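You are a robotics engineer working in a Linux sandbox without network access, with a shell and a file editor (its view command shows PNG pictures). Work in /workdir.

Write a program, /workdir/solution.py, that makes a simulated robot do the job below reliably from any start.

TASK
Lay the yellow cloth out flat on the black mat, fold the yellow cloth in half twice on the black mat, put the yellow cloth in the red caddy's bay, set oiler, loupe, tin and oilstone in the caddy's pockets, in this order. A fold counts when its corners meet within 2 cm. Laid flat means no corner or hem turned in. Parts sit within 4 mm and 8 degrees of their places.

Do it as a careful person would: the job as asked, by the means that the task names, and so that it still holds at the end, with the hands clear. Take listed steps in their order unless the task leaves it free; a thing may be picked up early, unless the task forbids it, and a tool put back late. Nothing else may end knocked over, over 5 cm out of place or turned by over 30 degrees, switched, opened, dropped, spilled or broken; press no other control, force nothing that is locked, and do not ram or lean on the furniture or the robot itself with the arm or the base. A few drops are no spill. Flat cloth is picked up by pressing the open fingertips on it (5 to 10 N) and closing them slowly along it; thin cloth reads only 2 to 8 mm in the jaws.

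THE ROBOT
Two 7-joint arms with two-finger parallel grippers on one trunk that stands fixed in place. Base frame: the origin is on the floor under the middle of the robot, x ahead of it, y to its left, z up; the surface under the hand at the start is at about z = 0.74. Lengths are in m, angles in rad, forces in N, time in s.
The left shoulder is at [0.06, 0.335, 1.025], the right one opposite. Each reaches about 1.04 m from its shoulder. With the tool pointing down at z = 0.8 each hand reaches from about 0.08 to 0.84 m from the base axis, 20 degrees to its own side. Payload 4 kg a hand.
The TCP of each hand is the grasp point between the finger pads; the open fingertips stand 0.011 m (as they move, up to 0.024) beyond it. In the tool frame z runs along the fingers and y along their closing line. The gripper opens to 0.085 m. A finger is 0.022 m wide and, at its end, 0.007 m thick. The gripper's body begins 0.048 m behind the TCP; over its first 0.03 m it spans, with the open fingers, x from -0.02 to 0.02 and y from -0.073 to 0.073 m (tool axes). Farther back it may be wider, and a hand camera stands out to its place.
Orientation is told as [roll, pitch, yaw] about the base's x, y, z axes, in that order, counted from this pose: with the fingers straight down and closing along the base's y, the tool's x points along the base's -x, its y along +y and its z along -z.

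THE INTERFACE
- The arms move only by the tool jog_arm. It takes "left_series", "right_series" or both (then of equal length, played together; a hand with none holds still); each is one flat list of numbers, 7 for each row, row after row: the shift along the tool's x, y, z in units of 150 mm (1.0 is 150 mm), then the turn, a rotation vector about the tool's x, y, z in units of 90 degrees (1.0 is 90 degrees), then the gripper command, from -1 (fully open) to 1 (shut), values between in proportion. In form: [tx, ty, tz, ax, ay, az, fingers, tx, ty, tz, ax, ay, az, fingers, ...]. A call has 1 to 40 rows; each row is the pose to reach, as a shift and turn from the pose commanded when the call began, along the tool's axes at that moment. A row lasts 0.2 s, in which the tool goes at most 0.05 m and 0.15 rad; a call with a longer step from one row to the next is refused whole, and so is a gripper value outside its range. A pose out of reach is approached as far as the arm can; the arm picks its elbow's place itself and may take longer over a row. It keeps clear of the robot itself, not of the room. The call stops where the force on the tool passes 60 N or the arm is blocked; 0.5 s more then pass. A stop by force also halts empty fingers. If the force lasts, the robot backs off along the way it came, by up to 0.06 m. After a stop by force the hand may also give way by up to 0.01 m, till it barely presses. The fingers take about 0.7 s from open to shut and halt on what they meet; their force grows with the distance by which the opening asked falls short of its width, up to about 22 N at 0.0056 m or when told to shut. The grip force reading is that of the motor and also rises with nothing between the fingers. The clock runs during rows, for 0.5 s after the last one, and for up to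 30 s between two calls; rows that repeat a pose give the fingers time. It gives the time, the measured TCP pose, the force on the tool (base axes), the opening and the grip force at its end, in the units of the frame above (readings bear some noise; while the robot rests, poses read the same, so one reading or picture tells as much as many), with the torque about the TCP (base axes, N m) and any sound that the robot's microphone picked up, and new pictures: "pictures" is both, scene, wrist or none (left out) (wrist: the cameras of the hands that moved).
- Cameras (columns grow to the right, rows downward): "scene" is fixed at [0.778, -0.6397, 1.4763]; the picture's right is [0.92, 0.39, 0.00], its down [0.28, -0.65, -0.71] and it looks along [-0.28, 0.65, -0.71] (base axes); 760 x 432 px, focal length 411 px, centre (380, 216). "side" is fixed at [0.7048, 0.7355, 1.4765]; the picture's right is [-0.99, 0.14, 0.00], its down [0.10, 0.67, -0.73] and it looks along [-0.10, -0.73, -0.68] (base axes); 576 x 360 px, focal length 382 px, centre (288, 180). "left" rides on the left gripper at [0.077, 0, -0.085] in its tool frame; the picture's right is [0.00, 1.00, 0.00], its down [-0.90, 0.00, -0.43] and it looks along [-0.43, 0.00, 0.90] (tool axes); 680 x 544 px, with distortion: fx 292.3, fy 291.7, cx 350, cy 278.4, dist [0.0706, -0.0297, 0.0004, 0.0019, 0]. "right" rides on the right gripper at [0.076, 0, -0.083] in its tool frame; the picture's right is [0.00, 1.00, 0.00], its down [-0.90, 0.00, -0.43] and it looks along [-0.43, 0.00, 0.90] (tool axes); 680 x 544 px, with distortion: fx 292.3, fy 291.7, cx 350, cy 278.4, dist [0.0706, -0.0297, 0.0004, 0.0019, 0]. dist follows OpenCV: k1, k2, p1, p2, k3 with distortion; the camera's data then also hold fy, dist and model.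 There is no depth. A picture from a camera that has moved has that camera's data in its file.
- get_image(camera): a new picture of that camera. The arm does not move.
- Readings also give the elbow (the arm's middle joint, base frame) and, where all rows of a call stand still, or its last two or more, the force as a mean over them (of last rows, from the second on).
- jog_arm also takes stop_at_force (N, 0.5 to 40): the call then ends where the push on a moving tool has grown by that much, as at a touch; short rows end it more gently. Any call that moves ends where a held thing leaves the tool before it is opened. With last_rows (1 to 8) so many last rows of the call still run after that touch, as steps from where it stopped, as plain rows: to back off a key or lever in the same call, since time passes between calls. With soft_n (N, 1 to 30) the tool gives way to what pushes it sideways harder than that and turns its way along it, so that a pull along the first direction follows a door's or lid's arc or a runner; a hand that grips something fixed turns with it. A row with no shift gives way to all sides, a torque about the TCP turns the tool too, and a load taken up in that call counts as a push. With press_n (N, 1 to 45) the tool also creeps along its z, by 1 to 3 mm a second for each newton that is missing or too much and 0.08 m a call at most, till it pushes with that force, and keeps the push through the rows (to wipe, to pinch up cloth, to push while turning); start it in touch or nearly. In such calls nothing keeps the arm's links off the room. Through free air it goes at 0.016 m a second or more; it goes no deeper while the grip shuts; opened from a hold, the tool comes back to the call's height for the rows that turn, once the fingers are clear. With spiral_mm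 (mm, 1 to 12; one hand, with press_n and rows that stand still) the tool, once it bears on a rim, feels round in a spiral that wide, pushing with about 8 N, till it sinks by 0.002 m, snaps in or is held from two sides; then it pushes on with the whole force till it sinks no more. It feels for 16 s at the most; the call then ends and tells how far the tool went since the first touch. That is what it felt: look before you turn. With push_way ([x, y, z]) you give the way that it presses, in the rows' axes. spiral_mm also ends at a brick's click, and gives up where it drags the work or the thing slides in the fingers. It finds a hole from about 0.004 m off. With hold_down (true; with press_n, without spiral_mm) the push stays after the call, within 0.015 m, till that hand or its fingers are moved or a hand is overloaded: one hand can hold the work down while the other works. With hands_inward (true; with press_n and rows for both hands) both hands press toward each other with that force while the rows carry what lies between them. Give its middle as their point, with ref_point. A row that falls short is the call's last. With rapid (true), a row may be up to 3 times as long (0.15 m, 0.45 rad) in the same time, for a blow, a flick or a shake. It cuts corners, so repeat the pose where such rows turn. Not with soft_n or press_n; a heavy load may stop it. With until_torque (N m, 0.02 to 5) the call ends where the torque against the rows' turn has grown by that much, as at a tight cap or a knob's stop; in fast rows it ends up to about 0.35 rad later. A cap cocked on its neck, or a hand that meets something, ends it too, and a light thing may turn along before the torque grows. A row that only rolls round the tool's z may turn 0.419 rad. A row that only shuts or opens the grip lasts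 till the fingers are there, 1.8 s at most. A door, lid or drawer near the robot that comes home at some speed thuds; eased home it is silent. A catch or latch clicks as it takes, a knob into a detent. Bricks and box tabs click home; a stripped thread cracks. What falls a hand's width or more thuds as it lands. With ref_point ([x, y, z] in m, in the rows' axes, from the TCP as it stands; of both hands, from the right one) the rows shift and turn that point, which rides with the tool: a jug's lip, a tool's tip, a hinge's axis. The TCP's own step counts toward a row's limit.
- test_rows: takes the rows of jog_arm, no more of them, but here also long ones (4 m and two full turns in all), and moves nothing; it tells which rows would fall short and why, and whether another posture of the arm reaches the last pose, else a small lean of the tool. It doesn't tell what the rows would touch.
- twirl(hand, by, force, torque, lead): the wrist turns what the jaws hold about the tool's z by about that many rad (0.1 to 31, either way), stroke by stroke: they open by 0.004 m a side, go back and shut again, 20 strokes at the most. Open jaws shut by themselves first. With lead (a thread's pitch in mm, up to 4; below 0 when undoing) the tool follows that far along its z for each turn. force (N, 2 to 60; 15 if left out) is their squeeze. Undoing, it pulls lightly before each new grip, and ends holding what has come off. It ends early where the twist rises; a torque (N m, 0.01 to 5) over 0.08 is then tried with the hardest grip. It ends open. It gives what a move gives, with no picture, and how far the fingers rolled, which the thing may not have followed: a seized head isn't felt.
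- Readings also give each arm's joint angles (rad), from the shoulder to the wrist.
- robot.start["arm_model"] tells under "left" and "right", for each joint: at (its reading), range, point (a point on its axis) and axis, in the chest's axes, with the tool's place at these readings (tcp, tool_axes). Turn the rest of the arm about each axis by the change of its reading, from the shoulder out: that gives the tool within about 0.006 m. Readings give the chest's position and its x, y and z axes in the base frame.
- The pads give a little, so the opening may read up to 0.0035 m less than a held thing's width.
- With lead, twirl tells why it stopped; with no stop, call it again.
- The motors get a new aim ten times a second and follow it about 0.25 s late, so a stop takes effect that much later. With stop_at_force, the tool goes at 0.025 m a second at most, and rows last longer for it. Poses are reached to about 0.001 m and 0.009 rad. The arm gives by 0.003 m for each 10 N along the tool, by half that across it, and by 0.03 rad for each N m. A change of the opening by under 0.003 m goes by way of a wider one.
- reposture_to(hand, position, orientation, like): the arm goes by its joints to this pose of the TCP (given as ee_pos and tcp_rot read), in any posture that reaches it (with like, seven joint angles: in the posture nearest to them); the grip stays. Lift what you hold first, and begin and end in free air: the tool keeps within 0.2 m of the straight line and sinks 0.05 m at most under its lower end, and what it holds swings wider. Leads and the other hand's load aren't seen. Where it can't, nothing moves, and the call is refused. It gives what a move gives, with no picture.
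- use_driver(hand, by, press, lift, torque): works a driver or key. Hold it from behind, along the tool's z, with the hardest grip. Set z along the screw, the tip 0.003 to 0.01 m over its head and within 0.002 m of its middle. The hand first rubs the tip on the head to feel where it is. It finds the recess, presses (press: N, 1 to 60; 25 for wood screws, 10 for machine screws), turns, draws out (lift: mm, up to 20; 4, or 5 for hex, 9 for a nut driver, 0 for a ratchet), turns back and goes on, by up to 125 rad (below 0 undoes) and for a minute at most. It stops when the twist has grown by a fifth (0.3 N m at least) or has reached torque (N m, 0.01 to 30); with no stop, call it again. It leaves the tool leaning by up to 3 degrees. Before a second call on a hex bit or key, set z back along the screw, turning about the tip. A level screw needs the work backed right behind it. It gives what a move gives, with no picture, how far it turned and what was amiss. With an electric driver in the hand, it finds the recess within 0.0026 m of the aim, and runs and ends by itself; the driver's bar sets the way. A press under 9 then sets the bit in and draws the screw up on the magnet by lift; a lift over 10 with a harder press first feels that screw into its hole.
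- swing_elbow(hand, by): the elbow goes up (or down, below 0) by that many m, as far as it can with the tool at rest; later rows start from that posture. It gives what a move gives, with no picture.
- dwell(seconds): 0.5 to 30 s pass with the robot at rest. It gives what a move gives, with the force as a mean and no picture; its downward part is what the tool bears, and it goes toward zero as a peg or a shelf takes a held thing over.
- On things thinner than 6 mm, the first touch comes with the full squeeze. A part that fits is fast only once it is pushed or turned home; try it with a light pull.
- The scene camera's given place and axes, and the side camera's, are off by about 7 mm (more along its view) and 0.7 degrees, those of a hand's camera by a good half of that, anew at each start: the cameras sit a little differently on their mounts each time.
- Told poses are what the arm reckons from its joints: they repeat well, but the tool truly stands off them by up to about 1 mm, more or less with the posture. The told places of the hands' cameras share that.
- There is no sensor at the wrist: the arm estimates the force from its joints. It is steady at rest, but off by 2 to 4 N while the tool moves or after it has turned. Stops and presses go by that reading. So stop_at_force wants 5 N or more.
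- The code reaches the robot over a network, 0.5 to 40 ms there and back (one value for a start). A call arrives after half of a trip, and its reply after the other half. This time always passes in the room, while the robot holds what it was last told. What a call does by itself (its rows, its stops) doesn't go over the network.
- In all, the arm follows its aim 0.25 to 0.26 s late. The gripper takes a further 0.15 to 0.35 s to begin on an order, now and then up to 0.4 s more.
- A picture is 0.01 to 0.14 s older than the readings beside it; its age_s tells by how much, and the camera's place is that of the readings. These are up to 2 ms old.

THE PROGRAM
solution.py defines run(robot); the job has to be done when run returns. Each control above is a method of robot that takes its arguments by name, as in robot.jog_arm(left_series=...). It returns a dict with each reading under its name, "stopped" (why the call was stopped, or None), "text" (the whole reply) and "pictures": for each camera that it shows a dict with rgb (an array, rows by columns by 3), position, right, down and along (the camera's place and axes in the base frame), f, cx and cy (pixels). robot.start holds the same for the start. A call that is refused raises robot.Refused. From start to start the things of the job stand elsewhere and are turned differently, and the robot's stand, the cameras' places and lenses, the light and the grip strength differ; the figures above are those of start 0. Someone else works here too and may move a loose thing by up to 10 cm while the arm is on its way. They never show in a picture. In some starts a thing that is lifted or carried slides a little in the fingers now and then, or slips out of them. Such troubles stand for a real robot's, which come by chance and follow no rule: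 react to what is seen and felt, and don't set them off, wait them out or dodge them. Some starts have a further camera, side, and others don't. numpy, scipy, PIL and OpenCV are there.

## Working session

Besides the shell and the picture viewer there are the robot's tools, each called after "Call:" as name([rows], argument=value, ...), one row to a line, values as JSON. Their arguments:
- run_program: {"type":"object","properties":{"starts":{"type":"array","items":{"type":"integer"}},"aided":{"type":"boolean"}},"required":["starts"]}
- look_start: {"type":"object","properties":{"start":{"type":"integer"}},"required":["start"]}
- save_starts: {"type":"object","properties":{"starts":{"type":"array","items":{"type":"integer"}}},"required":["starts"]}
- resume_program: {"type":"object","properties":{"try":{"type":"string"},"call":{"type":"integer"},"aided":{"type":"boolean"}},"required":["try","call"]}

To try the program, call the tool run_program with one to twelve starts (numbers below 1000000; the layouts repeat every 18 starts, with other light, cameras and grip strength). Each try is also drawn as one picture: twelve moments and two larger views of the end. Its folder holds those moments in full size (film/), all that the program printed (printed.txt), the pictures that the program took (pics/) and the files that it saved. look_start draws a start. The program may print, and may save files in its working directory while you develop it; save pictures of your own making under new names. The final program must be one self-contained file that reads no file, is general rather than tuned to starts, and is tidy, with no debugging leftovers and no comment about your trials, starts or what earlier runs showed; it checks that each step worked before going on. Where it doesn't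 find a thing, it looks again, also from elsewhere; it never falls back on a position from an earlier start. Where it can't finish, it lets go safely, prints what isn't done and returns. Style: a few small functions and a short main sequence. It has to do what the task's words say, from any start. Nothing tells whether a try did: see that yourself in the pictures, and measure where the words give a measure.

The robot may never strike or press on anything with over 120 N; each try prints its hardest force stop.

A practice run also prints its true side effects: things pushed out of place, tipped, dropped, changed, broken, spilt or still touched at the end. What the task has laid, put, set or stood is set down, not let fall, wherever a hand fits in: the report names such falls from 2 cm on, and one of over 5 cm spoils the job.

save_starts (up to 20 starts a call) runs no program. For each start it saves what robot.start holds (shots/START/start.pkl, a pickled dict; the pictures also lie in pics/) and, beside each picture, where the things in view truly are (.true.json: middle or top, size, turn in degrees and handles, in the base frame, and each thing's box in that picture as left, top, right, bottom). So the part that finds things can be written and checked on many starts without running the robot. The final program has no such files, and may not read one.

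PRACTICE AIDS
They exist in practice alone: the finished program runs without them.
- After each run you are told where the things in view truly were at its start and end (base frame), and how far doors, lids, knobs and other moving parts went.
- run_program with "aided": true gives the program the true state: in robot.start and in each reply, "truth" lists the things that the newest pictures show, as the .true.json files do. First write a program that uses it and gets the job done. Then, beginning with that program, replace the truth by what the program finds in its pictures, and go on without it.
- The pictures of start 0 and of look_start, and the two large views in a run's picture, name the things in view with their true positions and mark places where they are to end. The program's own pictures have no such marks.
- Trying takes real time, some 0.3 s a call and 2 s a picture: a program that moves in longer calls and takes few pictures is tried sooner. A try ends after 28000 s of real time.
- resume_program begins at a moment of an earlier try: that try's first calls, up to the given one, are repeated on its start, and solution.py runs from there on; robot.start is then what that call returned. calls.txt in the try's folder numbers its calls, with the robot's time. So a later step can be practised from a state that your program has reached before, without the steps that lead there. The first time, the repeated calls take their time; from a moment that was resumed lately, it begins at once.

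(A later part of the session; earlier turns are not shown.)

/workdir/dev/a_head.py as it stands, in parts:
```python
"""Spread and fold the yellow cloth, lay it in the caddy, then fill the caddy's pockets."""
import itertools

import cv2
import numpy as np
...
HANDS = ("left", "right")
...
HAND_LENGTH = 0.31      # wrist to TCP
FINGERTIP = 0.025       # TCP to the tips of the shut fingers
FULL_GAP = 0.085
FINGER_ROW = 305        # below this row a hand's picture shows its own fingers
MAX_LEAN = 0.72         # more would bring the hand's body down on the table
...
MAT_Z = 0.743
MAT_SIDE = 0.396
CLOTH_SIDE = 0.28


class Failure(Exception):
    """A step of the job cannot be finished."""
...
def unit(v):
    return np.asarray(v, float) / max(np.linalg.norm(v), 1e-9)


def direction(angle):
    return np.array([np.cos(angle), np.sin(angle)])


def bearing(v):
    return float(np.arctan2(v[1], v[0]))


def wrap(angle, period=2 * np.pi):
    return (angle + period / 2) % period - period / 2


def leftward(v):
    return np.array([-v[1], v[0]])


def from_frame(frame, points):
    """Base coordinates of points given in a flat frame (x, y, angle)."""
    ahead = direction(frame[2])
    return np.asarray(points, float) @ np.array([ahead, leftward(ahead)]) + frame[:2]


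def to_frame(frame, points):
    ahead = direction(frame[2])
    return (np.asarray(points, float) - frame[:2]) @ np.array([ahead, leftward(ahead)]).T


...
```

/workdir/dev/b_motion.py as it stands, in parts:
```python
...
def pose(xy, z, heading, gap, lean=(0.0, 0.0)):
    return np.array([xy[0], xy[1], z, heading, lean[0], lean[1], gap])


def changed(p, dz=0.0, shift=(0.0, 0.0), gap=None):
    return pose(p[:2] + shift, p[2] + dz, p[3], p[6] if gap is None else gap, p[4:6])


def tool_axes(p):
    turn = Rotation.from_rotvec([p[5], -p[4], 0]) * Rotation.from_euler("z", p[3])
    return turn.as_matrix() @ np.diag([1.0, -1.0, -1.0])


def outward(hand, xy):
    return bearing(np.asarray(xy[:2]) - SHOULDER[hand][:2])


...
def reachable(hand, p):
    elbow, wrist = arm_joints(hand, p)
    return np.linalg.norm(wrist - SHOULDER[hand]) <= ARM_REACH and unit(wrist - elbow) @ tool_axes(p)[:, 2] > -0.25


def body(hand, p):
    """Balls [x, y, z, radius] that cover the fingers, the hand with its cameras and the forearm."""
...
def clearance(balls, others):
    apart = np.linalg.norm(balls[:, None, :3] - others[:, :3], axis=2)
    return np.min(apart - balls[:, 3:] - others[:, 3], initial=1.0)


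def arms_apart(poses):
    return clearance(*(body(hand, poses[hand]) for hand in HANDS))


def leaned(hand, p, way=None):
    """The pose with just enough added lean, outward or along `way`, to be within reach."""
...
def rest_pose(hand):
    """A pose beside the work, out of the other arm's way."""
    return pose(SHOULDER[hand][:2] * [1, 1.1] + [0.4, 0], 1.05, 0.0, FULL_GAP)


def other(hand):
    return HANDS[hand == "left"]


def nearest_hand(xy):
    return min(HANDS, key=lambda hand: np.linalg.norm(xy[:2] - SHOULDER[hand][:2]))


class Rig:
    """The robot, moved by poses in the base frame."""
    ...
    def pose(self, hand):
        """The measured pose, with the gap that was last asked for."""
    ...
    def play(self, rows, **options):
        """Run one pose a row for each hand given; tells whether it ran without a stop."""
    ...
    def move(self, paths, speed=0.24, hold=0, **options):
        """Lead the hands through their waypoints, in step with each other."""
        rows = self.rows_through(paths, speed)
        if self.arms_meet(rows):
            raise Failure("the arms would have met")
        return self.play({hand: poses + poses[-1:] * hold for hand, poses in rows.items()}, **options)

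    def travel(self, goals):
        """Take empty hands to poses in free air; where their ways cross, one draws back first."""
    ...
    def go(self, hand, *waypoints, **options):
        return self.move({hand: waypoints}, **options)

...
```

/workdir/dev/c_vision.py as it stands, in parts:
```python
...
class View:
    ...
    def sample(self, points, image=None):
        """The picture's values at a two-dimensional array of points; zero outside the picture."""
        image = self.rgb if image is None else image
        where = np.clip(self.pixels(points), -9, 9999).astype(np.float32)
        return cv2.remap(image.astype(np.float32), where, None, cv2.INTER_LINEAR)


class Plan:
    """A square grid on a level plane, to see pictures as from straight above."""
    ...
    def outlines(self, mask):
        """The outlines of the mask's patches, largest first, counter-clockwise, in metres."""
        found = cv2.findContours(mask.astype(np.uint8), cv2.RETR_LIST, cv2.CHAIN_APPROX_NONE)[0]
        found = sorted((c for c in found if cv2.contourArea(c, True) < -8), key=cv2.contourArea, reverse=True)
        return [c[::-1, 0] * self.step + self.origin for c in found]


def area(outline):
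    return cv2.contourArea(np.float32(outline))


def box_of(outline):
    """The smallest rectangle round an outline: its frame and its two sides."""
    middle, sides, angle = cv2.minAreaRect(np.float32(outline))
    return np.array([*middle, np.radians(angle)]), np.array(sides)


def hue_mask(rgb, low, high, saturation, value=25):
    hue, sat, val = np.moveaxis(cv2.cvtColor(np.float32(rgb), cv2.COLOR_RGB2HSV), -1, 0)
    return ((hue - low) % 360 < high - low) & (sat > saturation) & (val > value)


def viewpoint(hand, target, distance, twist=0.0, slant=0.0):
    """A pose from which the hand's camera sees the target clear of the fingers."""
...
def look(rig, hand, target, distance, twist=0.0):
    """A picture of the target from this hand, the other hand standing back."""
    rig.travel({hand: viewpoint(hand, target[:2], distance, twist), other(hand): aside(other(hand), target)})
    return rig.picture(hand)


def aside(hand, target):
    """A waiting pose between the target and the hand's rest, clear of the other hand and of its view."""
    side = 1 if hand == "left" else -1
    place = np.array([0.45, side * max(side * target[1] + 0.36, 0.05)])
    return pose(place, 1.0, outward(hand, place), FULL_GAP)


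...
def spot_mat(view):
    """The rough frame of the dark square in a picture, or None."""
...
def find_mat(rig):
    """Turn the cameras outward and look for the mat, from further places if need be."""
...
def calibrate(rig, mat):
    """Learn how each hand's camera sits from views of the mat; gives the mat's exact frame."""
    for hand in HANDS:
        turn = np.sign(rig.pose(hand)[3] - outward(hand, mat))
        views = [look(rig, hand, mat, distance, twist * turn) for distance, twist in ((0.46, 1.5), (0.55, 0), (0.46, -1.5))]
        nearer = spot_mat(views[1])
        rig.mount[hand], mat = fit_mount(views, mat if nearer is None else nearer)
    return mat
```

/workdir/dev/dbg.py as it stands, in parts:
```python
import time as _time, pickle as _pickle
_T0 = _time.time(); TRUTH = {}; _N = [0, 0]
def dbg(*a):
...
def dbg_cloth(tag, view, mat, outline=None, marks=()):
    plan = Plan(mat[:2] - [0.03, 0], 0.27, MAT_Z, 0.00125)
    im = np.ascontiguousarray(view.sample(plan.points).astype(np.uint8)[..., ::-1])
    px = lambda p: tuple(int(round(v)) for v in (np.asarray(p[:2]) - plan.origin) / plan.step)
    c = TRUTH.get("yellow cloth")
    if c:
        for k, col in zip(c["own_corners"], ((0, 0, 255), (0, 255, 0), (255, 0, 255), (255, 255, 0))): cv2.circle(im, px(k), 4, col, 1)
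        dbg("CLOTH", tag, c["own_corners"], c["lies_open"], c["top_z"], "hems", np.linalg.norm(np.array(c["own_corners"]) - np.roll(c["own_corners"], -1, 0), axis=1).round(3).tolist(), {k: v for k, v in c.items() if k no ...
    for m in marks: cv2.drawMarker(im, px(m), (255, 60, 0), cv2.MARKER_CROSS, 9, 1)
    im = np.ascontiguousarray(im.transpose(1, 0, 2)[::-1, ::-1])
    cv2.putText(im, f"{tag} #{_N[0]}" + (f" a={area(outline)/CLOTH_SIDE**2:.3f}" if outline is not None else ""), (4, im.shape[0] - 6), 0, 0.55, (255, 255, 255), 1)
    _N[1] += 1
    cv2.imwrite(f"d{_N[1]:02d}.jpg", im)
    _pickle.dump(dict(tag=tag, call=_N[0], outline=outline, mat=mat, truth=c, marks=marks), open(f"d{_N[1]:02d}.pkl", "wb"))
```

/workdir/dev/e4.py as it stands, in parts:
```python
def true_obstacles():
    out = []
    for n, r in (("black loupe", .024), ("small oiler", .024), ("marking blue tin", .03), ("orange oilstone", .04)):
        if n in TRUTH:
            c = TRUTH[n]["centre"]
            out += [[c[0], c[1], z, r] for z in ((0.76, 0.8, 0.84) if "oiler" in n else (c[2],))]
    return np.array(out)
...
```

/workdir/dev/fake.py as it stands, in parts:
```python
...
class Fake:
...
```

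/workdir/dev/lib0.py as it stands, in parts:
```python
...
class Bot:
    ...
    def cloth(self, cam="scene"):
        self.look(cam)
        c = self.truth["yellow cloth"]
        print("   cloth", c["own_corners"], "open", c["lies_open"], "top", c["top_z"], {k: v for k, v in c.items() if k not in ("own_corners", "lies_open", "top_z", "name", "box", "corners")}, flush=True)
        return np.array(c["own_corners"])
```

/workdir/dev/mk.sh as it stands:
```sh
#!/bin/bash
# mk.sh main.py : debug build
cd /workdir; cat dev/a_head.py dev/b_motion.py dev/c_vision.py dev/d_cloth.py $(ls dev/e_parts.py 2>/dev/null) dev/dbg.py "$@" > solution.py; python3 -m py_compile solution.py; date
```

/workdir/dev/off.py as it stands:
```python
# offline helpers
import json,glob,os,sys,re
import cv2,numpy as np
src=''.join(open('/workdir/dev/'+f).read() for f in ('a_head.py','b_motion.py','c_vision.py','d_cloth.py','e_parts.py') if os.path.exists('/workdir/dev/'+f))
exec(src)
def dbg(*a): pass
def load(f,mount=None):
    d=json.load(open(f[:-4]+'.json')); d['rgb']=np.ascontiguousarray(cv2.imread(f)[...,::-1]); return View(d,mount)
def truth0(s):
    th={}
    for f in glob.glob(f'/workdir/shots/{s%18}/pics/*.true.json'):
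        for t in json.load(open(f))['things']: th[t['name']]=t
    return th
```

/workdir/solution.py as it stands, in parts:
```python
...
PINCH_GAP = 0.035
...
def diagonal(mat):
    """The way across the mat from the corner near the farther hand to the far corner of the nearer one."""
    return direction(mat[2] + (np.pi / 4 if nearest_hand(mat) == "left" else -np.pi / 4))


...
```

```bash
cd /workdir && cp dev/d_cloth.py dev/old_d_cloth.py && python3 - <<'E'
p='/workdir/dev/a_head.py'; s=open(p).read()
s=s.replace("CLOTH_SIDE = 0.28\n","HEMS = np.array([0.276, 0.296])\nPINCH_GAP = 0.038\n").replace("import itertools\n","import itertools\nfrom collections import namedtuple\n").replace("FINGERTIP = 0.025       # TCP to the tips of the shut fingers\n","")
open(p,'w').write(s)
p='/workdir/dev/dbg.py'; s=open(p).read()
s=s.replace("area(outline)/CLOTH_SIDE**2","openness(outline)").replace("TRUTH = {};","TRUTH = {}; LAST = [];")
open(p,'w').write(s)
E
cat > dev/d_cloth.py <<'E'


# ---------------------------------------------------------------- seeing the cloth

def resampled(outline, step=0.002):
    closed = ndimage.gaussian_filter1d(outline, 1.5, axis=0, mode="wrap")
    closed = np.vstack([closed, closed[:1]])
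    run = np.concatenate([[0], np.cumsum(np.linalg.norm(np.diff(closed, axis=0), axis=1))])
    ticks = np.arange(0, run[-1], step)
    return np.stack([np.interp(ticks, run, closed[:, k]) for k in (0, 1)], 1)


def cloth_outline(view, near, half=0.4, step=0.001):
    """The outline of the broadest yellow patch, a point every 2 mm, or None."""
    plan = Plan(near, half, MAT_Z + 0.002, step)
    mask = np.uint8(view.sample(plan.points, hue_mask(view.rgb, 33, 68, 0.4, 45)) > 0.5)
    broad = cv2.distanceTransform(mask, cv2.DIST_L2, 3) * step
    if broad.max() < 0.016:
        return None
    labels = cv2.connectedComponents(mask)[1]
    return resampled(plan.outlines(labels == labels.flat[broad.argmax()])[0])


def look_at_cloth(rig, near, hand=None):
    view = look(rig, hand or nearest_hand(near), near, 0.46)
    outline = cloth_outline(view, near)
    LAST[:] = [view, np.r_[near[:2], 0], outline]  #DBG
    return outline


def openness(outline):
    return area(outline) / HEMS.prod()


def depth_in(outline, point):
    return cv2.pointPolygonTest(np.float32(outline), tuple(map(float, point)), True)


def on_mat(mat, outline, margin=0.004):
    return np.abs(to_frame(mat, outline)).max() < MAT_SIDE / 2 - margin


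def corners_of(outline):
    """The four corners of a roughly oblong outline: near right, far right, far left, near left."""
    frame = box_of(outline)[0]
    local = to_frame([*frame[:2], wrap(frame[2], np.pi / 2)], outline)
    return outline[np.argmax(local @ np.array([[-1, 1, 1, -1], [-1, -1, 1, 1]]), axis=0)]


def misshape(outline, shapes):
    """By how much the outline's sides, corner to corner, differ from the nearest of these oblongs."""
    corners = corners_of(outline)
    sides = np.linalg.norm(corners - np.roll(corners, -1, 0), axis=1) + 0.004
    return min(np.abs(sides - np.tile(shape, 2)[::way]).max() for shape in shapes for way in (1, -1))


def lies_flat(mat, outline):
    dbg("FLAT?", round(openness(outline), 3), round(misshape(outline, [HEMS]), 4), on_mat(mat, outline))  #DBG
    return on_mat(mat, outline) and openness(outline) > 0.96 and misshape(outline, [HEMS]) < 0.009


class Tip:
    """A point of the cloth's outline, with the outline's inner angle there and the way inward."""

    def __init__(self, outline, index, arm=14):
        self.outline, self.index = outline, index % len(outline)
        self.point = outline[self.index]
        start = bearing(outline[(index + arm) % len(outline)] - self.point)
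        self.angle = (bearing(outline[self.index - arm] - self.point) - start) % (2 * np.pi)
        self.inward = start + self.angle / 2

    def spot(self, heading, gap):
        """The nearest place at which both open fingertips are on the cloth."""
        finger = leftward(direction(heading)) * (gap / 2 + 0.002)
        for depth, swerve in itertools.product(np.arange(0.016, 0.038, 0.002), (0, -0.2, 0.2, -0.4, 0.4)):
            spot = self.point + depth * direction(self.inward + swerve)
            if min(depth_in(self.outline, spot + side * finger) for side in (-1, 1)) > 0.003:
                return spot
        return self.point + 0.02 * direction(self.inward)


def tips_of(outline, widest=2.5):
    tips = [Tip(outline, index) for index in range(len(outline))]
    least = ndimage.minimum_filter1d([tip.angle for tip in tips], 21, mode="wrap")
    return [tip for tip, angle in zip(tips, least) if tip.angle == angle < widest]


def hem_doubt(first, second):
    """How little the outline from one tip on to the next looks like a whole hem with two clean corners."""
    run = np.roll(first.outline, -first.index, 0)[:(second.index - first.index) % len(first.outline)]
    chord = second.point - first.point
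    bulge = np.abs((run - first.point) @ leftward(unit(chord))).max()
    length = np.linalg.norm(chord) + 0.004
    misfit = max(HEMS[0] - length, 0) / 0.02 + max(length - HEMS[1], 0) / 0.006
    skew = sum(max((tip.angle - 1.65) / 0.3, (1.45 - tip.angle) / 0.6, 0) ** 2 for tip in (first, second))
    return misfit ** 2 + (bulge / 0.014) ** 2 + skew


def pairs_to_try(outline, held):
    """Pairs of tips to lift the cloth by, best first: likely hems, then tips that lie far apart."""
    ranked = []
    for first, second in itertools.permutations(tips_of(outline), 2):
        length = np.linalg.norm(first.point - second.point)
        again = all(any(np.linalg.norm(tip.point - xy) < 0.06 for xy in held) for tip in (first, second))
        doubt = hem_doubt(first, second) + again * (20 if openness(outline) < 0.65 else 3) + 8 * (len(held) == 1)
        if doubt < (9 if openness(outline) < 0.75 else 20):
            ranked.append((doubt - 20, True, (first, second)))
        if first.angle < second.angle and length > 0.19:
            cost = 20 - 30 * length + 20 * again + max(first.angle, 1.6) + max(second.angle, 1.6)
            if length < 0.35:
                ranked.append((cost, False, (first, second)))
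            elif second.angle > 1.15:
                # Held on its diagonal, the cloth would fold with one free corner hiding the other.
                beside = [Tip(outline, second.index + step) for step in (-38, 38)]
                ranked += [(cost + abs(tip.angle - np.pi), False, (first, tip)) for tip in beside]
    return sorted(ranked, key=lambda entry: entry[0])


# ---------------------------------------------------------------- handling the cloth

# The cloth is lifted to `hang` plus `over`, turned by `turn`, and drawn down over `run` along `way` to `end`.
Lay = namedtuple("Lay", "end way run hang turn over", defaults=[0.0])


def finger_reach(gap):
    """How far the fingertips stand beyond the TCP."""
    return 0.025 - 2.4 * max(gap - 0.012, 0) ** 2


def tips_at(p):
    return p[:3] + finger_reach(p[6]) * tool_axes(p)[:, 2]


def on_tips(hand, xy, z, heading, gap, way=None):
    """The pose, leaning as reach requires, with the fingertips at xy and their lowest edge at z."""
    way = direction(outward(hand, xy)) if way is None else way
    for lean in np.arange(0, 1.5, 0.02):
        p = pose(xy, z, heading, gap, lean * way)
        axes = tool_axes(p)
        p[:3] -= finger_reach(gap) * axes[:, 2]
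        p[2] += np.abs(axes[2, :2]) @ [0.011, 0.007 + gap / 2]
        if reachable(hand, p):
            break
    return p


def level_pinch(hand, xy, heading, gap, turn=0.0):
    """A pose with both fingertips level on the cloth, the wrist free to turn on by `turn`."""
    out = outward(hand, xy)
    twist = wrap(heading - out, np.pi)
    way = direction(out + twist)
    p = on_tips(hand, xy, MAT_Z, out + wrap(twist + turn / 2, np.pi) - turn / 2, gap, way)
    return on_tips(hand, xy + way * min(0.04 * np.linalg.norm(p[4:6]), 0.008), MAT_Z, p[3], gap, way)


def tip_pinch(hand, tip, gap, turn=0.0):
    """A pose to pinch across a tip, turned off that as little as reach allows."""
    out = outward(hand, tip.point)
    for heading in out + wrap(tip.inward - out, np.pi) * np.linspace(1, 0, 11):
        p = level_pinch(hand, tip.spot(heading, gap), heading, gap, turn)
        if np.linalg.norm(p[4:6]) < 0.55:
            break
    return p


def feasible(stations, obstacles):
    """Whether the hands can take each of these sets of poses, clear of each other and of the things about."""
    for poses in stations:
        for hand, p in poses.items():
            too_flat = p[2] < MAT_Z + 0.06 and np.linalg.norm(p[4:6]) > MAX_LEAN
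            if too_flat or not reachable(hand, p) or clearance(body(hand, p), obstacles) < 0.003:
                return False
        if len(poses) == 2 and arms_apart(poses) < 0.008:
            return False
    return True


def carry(rig, stations, **options):
    return rig.move({hand: [poses[hand] for poses in stations] for hand in stations[0]}, **options)


def raised(poses, dz, gap=None):
    return {hand: changed(p, dz=dz, gap=gap) if dz < 0.04 else leaned(hand, changed(p, dz=dz, gap=gap))
            for hand, p in poses.items()}


def middle_of(poses):
    return np.mean([tips_at(p)[:2] for p in poses.values()], axis=0)


def moved(poses, place, turn, height):
    """The poses shifted and turned as one, so that the middle of their fingertips is at this place."""
    return {hand: on_tips(hand, from_frame([*place, turn], tips_at(p)[:2] - middle_of(poses)),
                          MAT_Z + height, p[3] + turn, p[6]) for hand, p in poses.items()}


def lay_stations(poses, lay):
    """The way up until the cloth hangs free, and the slanting way down that draws it out."""
    start, top = lay.end - lay.run * lay.way, lay.hang + lay.over
    up = [moved(poses, middle_of(poses), 0, part * top) for part in (0.5, 1)]
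    up += [moved(poses, start + part * (middle_of(poses) - start), (1 - part) * lay.turn, top) for part in (0.5, 0)]
    down = [moved(poses, start + part * lay.run * lay.way, lay.turn, height * lay.hang + 0.003)
            for part, height in ((0, 1), (0.33, 0.76), (0.9, 0.1), (1, 0))]
    return up, down


def can_lay(poses, lay, obstacles):
    return feasible([poses, raised(poses, 0.12)], obstacles) and feasible(sum(lay_stations(poses, lay), []), obstacles)


def holding(rig, hands):
    return [hand for hand in hands if 0.0005 < rig.gap(hand) < 0.016]


def touch_down(rig, poses):
    """Bring the open fingertips down to the cloth; false if they meet something under it."""
    rig.travel({**{other(hand): aside(other(hand), p) for hand, p in poses.items()}, **raised(poses, 0.12)})
    carry(rig, [raised(poses, 0.055)], speed=0.12)
    return carry(rig, [raised(poses, dz) for dz in (0.03, 0.006)], stop_at_force=10)


def pinch(rig, poses):
    """Press the open fingertips on the cloth, shut them along it and lift a little; true if all hands hold it."""
    if touch_down(rig, poses):
        rows = {}
        for hand, p in poses.items():
            gaps = np.concatenate([[p[6]] * 3, np.arange(p[6], 0.003, -0.0035), [0] * 3])
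            rows[hand] = [changed(rig.pose(hand), dz=finger_reach(gap) - finger_reach(p[6]), gap=gap) for gap in gaps]
        rig.play(rows, press_n=9.5)
        if len(holding(rig, poses)) == len(poses):
            carry(rig, [raised(poses, 0.03, gap=0)], speed=0.04)
            if len(holding(rig, poses)) == len(poses):
                return True
    dbg("PINCH FAILED")  #DBG
    let_go(rig, poses)
    return False


def let_go(rig, hands):
    """Open and rise; gives the places of the fingertips."""
    poses = {hand: rig.pose(hand) for hand in hands}
    gap = max([PINCH_GAP] + [rig.gap(hand) + 0.008 for hand in hands if rig.grip[hand] == 0])
    carry(rig, [raised(poses, 0, gap)])
    carry(rig, [raised(poses, dz, gap) for dz in (0.015, 0.035, 0.12)])
    return [tips_at(p)[:2] for p in poses.values()]


def lay_out(rig, mat, hands, lay):
    """Lay the held cloth down and let go; a hand that is left holding it alone trails it over the mat."""
    up, down = lay_stations({hand: rig.pose(hand) for hand in hands}, lay)
    speed = 0.04 + 0.45 * lay.hang
    if not (carry(rig, up, speed=speed, hold=3) and carry(rig, down, speed=speed)):
        dbg("SLIP", rig.state["stopped"])  #DBG
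        left = holding(rig, hands)
        if len(hands) == 2 and len(left) == 1:
            rig.go(other(left[0]), aside(other(left[0]), mat))
            return lay_out(rig, mat, left, trail(mat, left[0], rig.pose(left[0])))
    return let_go(rig, hands)


# ---------------------------------------------------------------- spreading

def side_of(mat):
    """1 if the mat lies to the left, else -1."""
    return 1 if nearest_hand(mat) == "left" else -1


def trail(mat, hand, p):
    """A one-handed lay along the mat's diagonal."""
    way = direction(mat[2] + side_of(mat) * np.pi / 4)
    way, run = (way, 0.44) if hand == nearest_hand(mat) else (-way, 0.25)
    end = mat[:2] + 0.18 * way
    return Lay(end, way, run, 0.39, outward(hand, end) - p[3], 0.12)


def plan_drape(mat, tips, is_hem, gap, obstacles):
    """Pinch poses at two tips and the lay that is to follow, or None if the hands cannot do it."""
    plans = []
    for left, right in (tips, tips[::-1]):
        line = left.point - right.point
        if is_hem:
            body_beyond = (left.outline.mean(0) - right.point) @ leftward(line) < 0
            way, run = direction(mat[2]) * (-1 if body_beyond else 1), 0.335
            end = from_frame(mat, [-0.165 if body_beyond else 0.14, -0.025 * side_of(mat)])
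        else:
            way, run = direction(mat[2] - side_of(mat) * np.pi / 4), 0.29
            end = mat[:2] + 0.04 * way
        across = bearing(leftward(way)) % np.pi
        poses = {hand: tip_pinch(hand, tip, gap, wrap(across - bearing(line))) for hand, tip in zip(HANDS, (left, right))}
        lay = Lay(end, way, run, 0.305, wrap(across - bearing(tips_at(poses["left"]) - tips_at(poses["right"]))))
        if abs(lay.turn) < 2.2 and can_lay(poses, lay, obstacles):
            plans.append((max(np.linalg.norm(p[4:6]) for p in poses.values()) + 0.1 * abs(lay.turn), poses, lay))
    return min(plans, key=lambda plan: plan[0])[1:] if plans else None


def spread_hands(rig, by):
    line = unit(rig.pose("left")[:2] - rig.pose("right")[:2])
    return {hand: leaned(hand, changed(rig.pose(hand), shift=side * by / 2 * line)) for hand, side in zip(HANDS, (1, -1))}


def pull_taut(rig, most, obstacles):
    """Move the hands apart until the cloth between them pulls, then ease off."""
    for part in (1, 0.6, 0.2):
        if feasible([spread_hands(rig, part * most)], obstacles):
            carry(rig, [spread_hands(rig, part * most)], speed=0.01, stop_at_force=5)
            break
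    carry(rig, [spread_hands(rig, -0.004)])
    dbg("TAUT", most, np.linalg.norm(rig.pose("left")[:2] - rig.pose("right")[:2]))  #DBG


def drape(rig, mat, outline, held, gap, obstacles):
    """Let the cloth hang between both hands and lay it out; gives where they let go, None without a fit pair of tips."""
    for cost, is_hem, tips in pairs_to_try(outline, held)[:10]:
        plan = plan_drape(mat, tips, is_hem, gap, obstacles)
        dbg("PAIR", round(cost, 2), is_hem, [(np.round(t.point, 3).tolist(), round(t.angle, 2)) for t in tips], plan is not None)  #DBG
        if plan:
            dbg_cloth(f"{'hem' if is_hem else 'far'} {cost:.1f}", *LAST, [tips_at(p) for p in plan[0].values()])  #DBG
            if not pinch(rig, plan[0]):
                return []
            length = np.linalg.norm(tips[0].point - tips[1].point)
            pull_taut(rig, np.clip((0.3 if is_hem else 0.39) - length, 0.005, 0.08), obstacles)
            return lay_out(rig, mat, HANDS, plan[1]) if len(holding(rig, HANDS)) == 2 else let_go(rig, HANDS)
    return None


def shake_out(rig, mat, outline, held, gap, obstacles, skip=0):
    """Let the cloth hang from one hand by an outlying tip and trail it over the mat."""
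    away = np.mean(held or outline, axis=0)
    plans = []
    for hand in (nearest_hand(mat), other(nearest_hand(mat))):
        for tip in sorted(tips_of(outline, np.pi), key=lambda tip: 0.04 * tip.angle - np.linalg.norm(tip.point - away)):
            poses = {hand: tip_pinch(hand, tip, gap)}
            if feasible([poses], obstacles + [0, 0, 0, 0.008]):
                plans.append((hand, poses))
    if not plans:
        raise Failure("no hand can get at the cloth")
    hand, poses = plans[skip % len(plans)]
    dbg_cloth("one", *LAST, [tips_at(poses[hand])])  #DBG
    return lay_out(rig, mat, [hand], trail(mat, hand, poses[hand])) if pinch(rig, poses) else []


def smooth(rig, mat, outline, way, obstacles):
    """Draw the cloth over the mat by its near (-1) or far (1) corners, which pulls the wrinkles out."""
    corners = corners_of(outline)
    leading = corners[[3, 0] if way < 0 else [2, 1]]
    spots = [corner + 0.036 * unit(corners.mean(0) - corner) for corner in leading]
    poses = {hand: on_tips(hand, spot, MAT_Z, outward(hand, spot), 0.02) for hand, spot in zip(HANDS, spots)}
    turn = wrap(mat[2] + np.pi / 2 - bearing(leading[0] - leading[1]))
    dbg_cloth(f"drag {way}", *LAST, spots)  #DBG
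    for reach in ((-0.158, -0.145, -0.13) if way < 0 else (0.14, 0.12, 0.1)):
        ends = moved(poses, from_frame(mat, [reach, -0.025 * side_of(mat)]), turn, 0.0)
        if feasible([poses, ends], obstacles):
            if touch_down(rig, poses):
                carry(rig, [raised(poses, -0.0005)], speed=0.02, hold=1)
                halfway = moved(poses, (middle_of(poses) + middle_of(ends)) / 2, turn / 2, 0.0)
                carry(rig, [raised(halfway, -0.0005), raised(ends, -0.0005)], speed=0.05)
            carry(rig, [raised({hand: rig.pose(hand) for hand in HANDS}, dz) for dz in (0.02, 0.12)])
            return


def spread(rig, mat, near):
    """Work the cloth until it lies flat on the near part of the mat; gives its outline."""
    held, drags, misses, stalls = [], 0, 0, 0
    for _ in range(36):
        outline = look_at_cloth(rig, near)
        obstacles = true_obstacles()
        nearer_half = to_frame(mat, box_of(outline)[0][:2])[0] < -0.015
        if lies_flat(mat, outline) and nearer_half:
            return outline
        square_on = abs(wrap(box_of(outline)[0][2] - mat[2], np.pi / 2)) < 0.3
        if openness(outline) > 0.84 and square_on and drags < (2 if nearer_half else 3):
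            smooth(rig, mat, outline, 1 if nearer_half else -1, obstacles)
            held, drags = [], drags + 1
            continue
        gap = PINCH_GAP + 0.007 * (misses % 3)
        stalls = stalls + 1 if len(held) == 2 and openness(outline) < 0.58 and not misses else stalls * (len(held) == 2)
        ends = drape(rig, mat, outline, held, gap, obstacles) if on_mat(mat, outline.mean(0)) and stalls < 3 else None
        if ends is None:
            ends = shake_out(rig, mat, outline, held, gap, obstacles, misses)
        held, drags, misses = ends or held, 0, 0 if ends else misses + 1
        near = mat if ends else near
    raise Failure("the cloth could not be laid flat")


# ---------------------------------------------------------------- folding

def fold_once(rig, mat, outline, obstacles):
    """Pinch the middles of the side hems, so that the halves hang together, and lay them down."""
    corners = corners_of(outline)
    middles = corners[2:].mean(0), corners[:2].mean(0)
    line = unit(middles[0] - middles[1])
    poses = {}
    for hand, middle, side in zip(HANDS, middles, (1, -1)):
        spot = middle - side * (0.016 - depth_in(outline, middle)) * line
        poses[hand] = level_pinch(hand, spot, bearing(line), 0.055)
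    lay = Lay(from_frame(mat, [0.0, -0.025 * side_of(mat)]), direction(mat[2]), 0.19, 0.145,
              wrap(mat[2] + np.pi / 2 - bearing(line)))
    dbg_cloth(f"fold1 {can_lay(poses, lay, obstacles)}", *LAST, [tips_at(p) for p in poses.values()])  #DBG
    return can_lay(poses, lay, obstacles) and pinch(rig, poses) and lay_out(rig, mat, HANDS, lay)


def fold_again(rig, mat, outline, obstacles):
    """Pinch the strip across its middle, so that its ends hang together, and lay it down."""
    corners, hand = corners_of(outline), nearest_hand(mat)
    across = bearing(corners[2:].mean(0) - corners[:2].mean(0)) - np.pi / 2
    poses = {hand: level_pinch(hand, corners.mean(0), across, 0.07)}
    lay = Lay(from_frame(mat, [-0.06, 0.03]), leftward(direction(mat[2])), 0.2, 0.16, wrap(mat[2] - across))
    dbg_cloth(f"fold2 {misshape(outline, [HEMS * [0.5, 1], HEMS * [1, 0.5]]):.3f}", *LAST, [tips_at(p) for p in poses.values()])  #DBG
    return can_lay(poses, lay, obstacles) and pinch(rig, poses) and lay_out(rig, mat, [hand], lay)


def stow(rig, mat, outline, bay, obstacles):
    """Take the folded cloth by its four corners together and lay it in the bay."""
    corners = corners_of(outline)
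    inward = bearing(corners[2] - corners[0])
    way = -direction(bay[2] + np.pi / 4)
    poses = {"right": level_pinch("right", corners[0] + 0.034 * direction(inward), inward, 0.04)}
    lay = Lay(bay[:2] + 0.072 * way, way, 0.22, 0.195, wrap(bearing(-way) - inward), 0.03)
    dbg_cloth(f"stow {misshape(outline, [HEMS / 2]):.3f}", *LAST, [tips_at(p) for p in poses.values()])  #DBG
    return can_lay(poses, lay, obstacles) and pinch(rig, poses) and lay_out(rig, mat, ["right"], lay)
E
cat > dev/e7.py <<'E'

def run(robot):
    rig = Rig(robot); dbg_truth(robot.start); _N[0] = 0
    mat = calibrate(rig, find_mat(rig))
    dbg("mat", mat.tolist(), TRUTH["black mat"])
    look(rig, "right", mat[:2] + [-0.15, -0.36], 0.5)
    heap = np.array(TRUTH["yellow cloth"]["centre"][:2])
    o = spread(rig, mat, heap)
    fold_once(rig, mat, o, true_obstacles())
    fold_again(rig, mat, look_at_cloth(rig, mat), true_obstacles())
    bay = np.r_[TRUTH["red caddy's bay"]["top"][:2], 0]
    stow(rig, mat, look_at_cloth(rig, mat), bay, true_obstacles())
    look_at_cloth(rig, bay, "right"); dbg_cloth("end", *LAST)
    look(rig, "right", mat[:2] + [-0.25, -0.36], 0.42)
    look(rig, "right", bay[:2] + [-0.1, 0], 0.26)
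E
python3 - <<'E'
p='/workdir/dev/c_vision.py'; s=open(p).read()
s=s.replace('''        views = [look(rig, hand, mat, distance, twist * turn) for distance, twist in ((0.46, 1.5), (0.55, 0), (0.46, -1.5))]
        nearer = spot_mat(views[1])''','''        views = [look(rig, hand, mat[:2] + shift, distance, twist * turn) for shift, distance, twist in
                 (((0, 0), 0.46, 1.5), ((-0.02, 0.14), 0.55, 0), ((-0.02, -0.14), 0.42, 0), ((0, 0), 0.46, -1.5))]
        nearer = spot_mat(views[1])''')
open(p,'w').write(s)
E
sed -i 's/for _ in range(36):/for _ in range(14):/' dev/d_cloth.py
dev/mk.sh dev/e7.py
cat > /tmp/t.py <<'E'
exec(open('/workdir/dev/off.py').read())
import pickle,time
sys.path.insert(0,'/workdir/dev'); from fake import Fake
LAST=[]
def dbg_cloth(tag,*a): print('  ',tag,end='')
def dbg_call(*a): pass
def dbg_truth(*a): pass
def rect(c,a,b):
    pts=np.array([[-a,-b],[a,-b],[a,b],[-a,b],[-a,-b]])/2+c
    return resampled(np.vstack([np.linspace(pts[i],pts[i+1],280,endpoint=False) for i in range(4)]))
for s in range(18):
    T=truth0(s); mat=np.r_[T['black mat']['top'][:2],0]; bay=mat+[.062,-.355,0]
    obs=np.array([[*T[n]['centre'][:2],z,r] for n,r in (("black loupe", .024), ("small oiler", .024), ("marking blue tin", .03), ("orange oilstone", .04)) if n in T for z in ((0.76, 0.8, 0.84) if "oiler" in n else (.755,))])
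    rig=Rig(Fake(s)); print(s,mat[:2],end='')
    rig.move({hand: [rig.pose(hand) * [1, 1, 1, 0.6, 1, 1, 1]] for hand in HANDS}); rig.travel({hand: rest_pose(hand) for hand in HANDS})
    def lk(): h=nearest_hand(mat); rig.travel({h: viewpoint(h, mat[:2], .46), other(h): aside(other(h), mat)})
    y=-.025*side_of(mat)
    lk(); smooth(rig,mat,rect(mat[:2]+[-.04,y],.276,.296),1,obs); print(np.round(middle_of({h:rig.pose(h) for h in HANDS})-mat[:2],2),end='')
    lk(); smooth(rig,mat,rect(mat[:2]+[.03,y],.276,.296),-1,obs); print(np.round(middle_of({h:rig.pose(h) for h in HANDS})-mat[:2],2),end='')
    lk(); print(bool(drape(rig,mat,rect(mat[:2]+[-.04,y],.276,.296),[],.038,obs)),end='')
    lk(); print(bool(fold_once(rig,mat,rect(mat[:2]+[-.035,y],.296,.276),obs)),end='')
    lk(); print(bool(fold_again(rig,mat,rect(mat[:2]+[-.05,y],.138,.296),obs)),end='')
    lk(); print(bool(stow(rig,mat,rect(mat[:2]+[-.06,-.02],.138,.148),bay,obs)))
E
python3 /tmp/t.py
```

```text
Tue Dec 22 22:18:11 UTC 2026
0 [0.72  0.195]   drag 1[ 0.14 -0.02]   drag -1[-0.16 -0.03]   hem -19.9True   fold1 TrueTrue   fold2 0.003True   stow 0.004True
1 [0.67  0.095]   drag 1[ 0.14 -0.02]   drag -1[-0.16 -0.02]   hem -20.0True   fold1 TrueTrue   fold2 0.003True   stow 0.004True
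2 [0.67  0.145]   drag 1[ 0.14 -0.02]   drag -1[-0.16 -0.03]   hem -19.9True   fold1 TrueTrue   fold2 0.003True   stow 0.004True
3 [0.72  0.095]   drag 1[ 0.14 -0.02]   drag -1[-0.16 -0.02]   hem -19.9True   fold1 TrueTrue   fold2 0.003True   stow 0.004True
4 [0.72  0.195]   drag 1[ 0.14 -0.02]   drag -1[-0.16 -0.02]   hem -19.9True   fold1 TrueTrue   fold2 0.003True   stow 0.004True
5 [0.72  0.195]   drag 1[ 0.14 -0.02]   drag -1[-0.16 -0.02]   hem -19.9True   fold1 TrueTrue   fold2 0.003True   stow 0.004True
6 [0.72  0.245]   drag 1[ 0.14 -0.02]   drag -1[-0.16 -0.03]   hem -19.9True   fold1 TrueTrue   fold2 0.003True   stow 0.004True
7 [0.67  0.145]   drag 1[ 0.14 -0.02]   drag -1[-0.16 -0.03]   hem -19.9True   fold1 TrueTrue   fold2 0.003True   stow 0.004True
8 [0.67  0.045]   drag 1[ 0.14 -0.02]   drag -1[-0.16 -0.03]   hem -19.9True   fold1 TrueTrue   fold2 0.003True   stow 0.004True
9 [0.72  0.095]   drag 1[ 0.14 -0.02]   drag -1[-0.16 -0.02]   hem -19.9True   fold1 TrueTrue   fold2 0.003True   stow 0.004True
10 [0.72  0.045]   drag 1[ 0.14 -0.03]   drag -1[-0.16 -0.02]   hem -19.9True   fold1 TrueTrue   fold2 0.003True   stow 0.004True
11 [0.72  0.195]   drag 1[ 0.14 -0.02]   drag -1[-0.16 -0.02]   hem -19.9True   fold1 TrueTrue   fold2 0.003True   stow 0.004True
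12 [ 0.67  -0.355]   drag 1[0.14 0.02]   drag -1[-0.16  0.02]   hem -20.0True   fold1 TrueTrue   fold2 0.003True   stow 0.004True
13 [0.67  0.145]   drag 1[ 0.14 -0.02]   drag -1[-0.16 -0.03]   hem -19.9True   fold1 TrueTrue   fold2 0.003True   stow 0.004True
14 [0.72  0.095]   drag 1[ 0.14 -0.02]   drag -1[-0.16 -0.02]   hem -19.9True   fold1 TrueTrue   fold2 0.003True   stow 0.004True
15 [0.67  0.195]   drag 1[ 0.14 -0.02]   drag -1[-0.16 -0.03]   hem -19.9True   fold1 TrueTrue   fold2 0.003True   stow 0.004True
16 [0.72  0.195]   drag 1[ 0.14 -0.02]   drag -1[-0.16 -0.03]   hem -19.9True   fold1 TrueTrue   fold2 0.003True   stow 0.004True
17 [0.72  0.145]   drag 1[ 0.14 -0.02]   drag -1[-0.16 -0.02]   hem -19.9True   fold1 TrueTrue   fold2 0.003True   stow 0.004True
```

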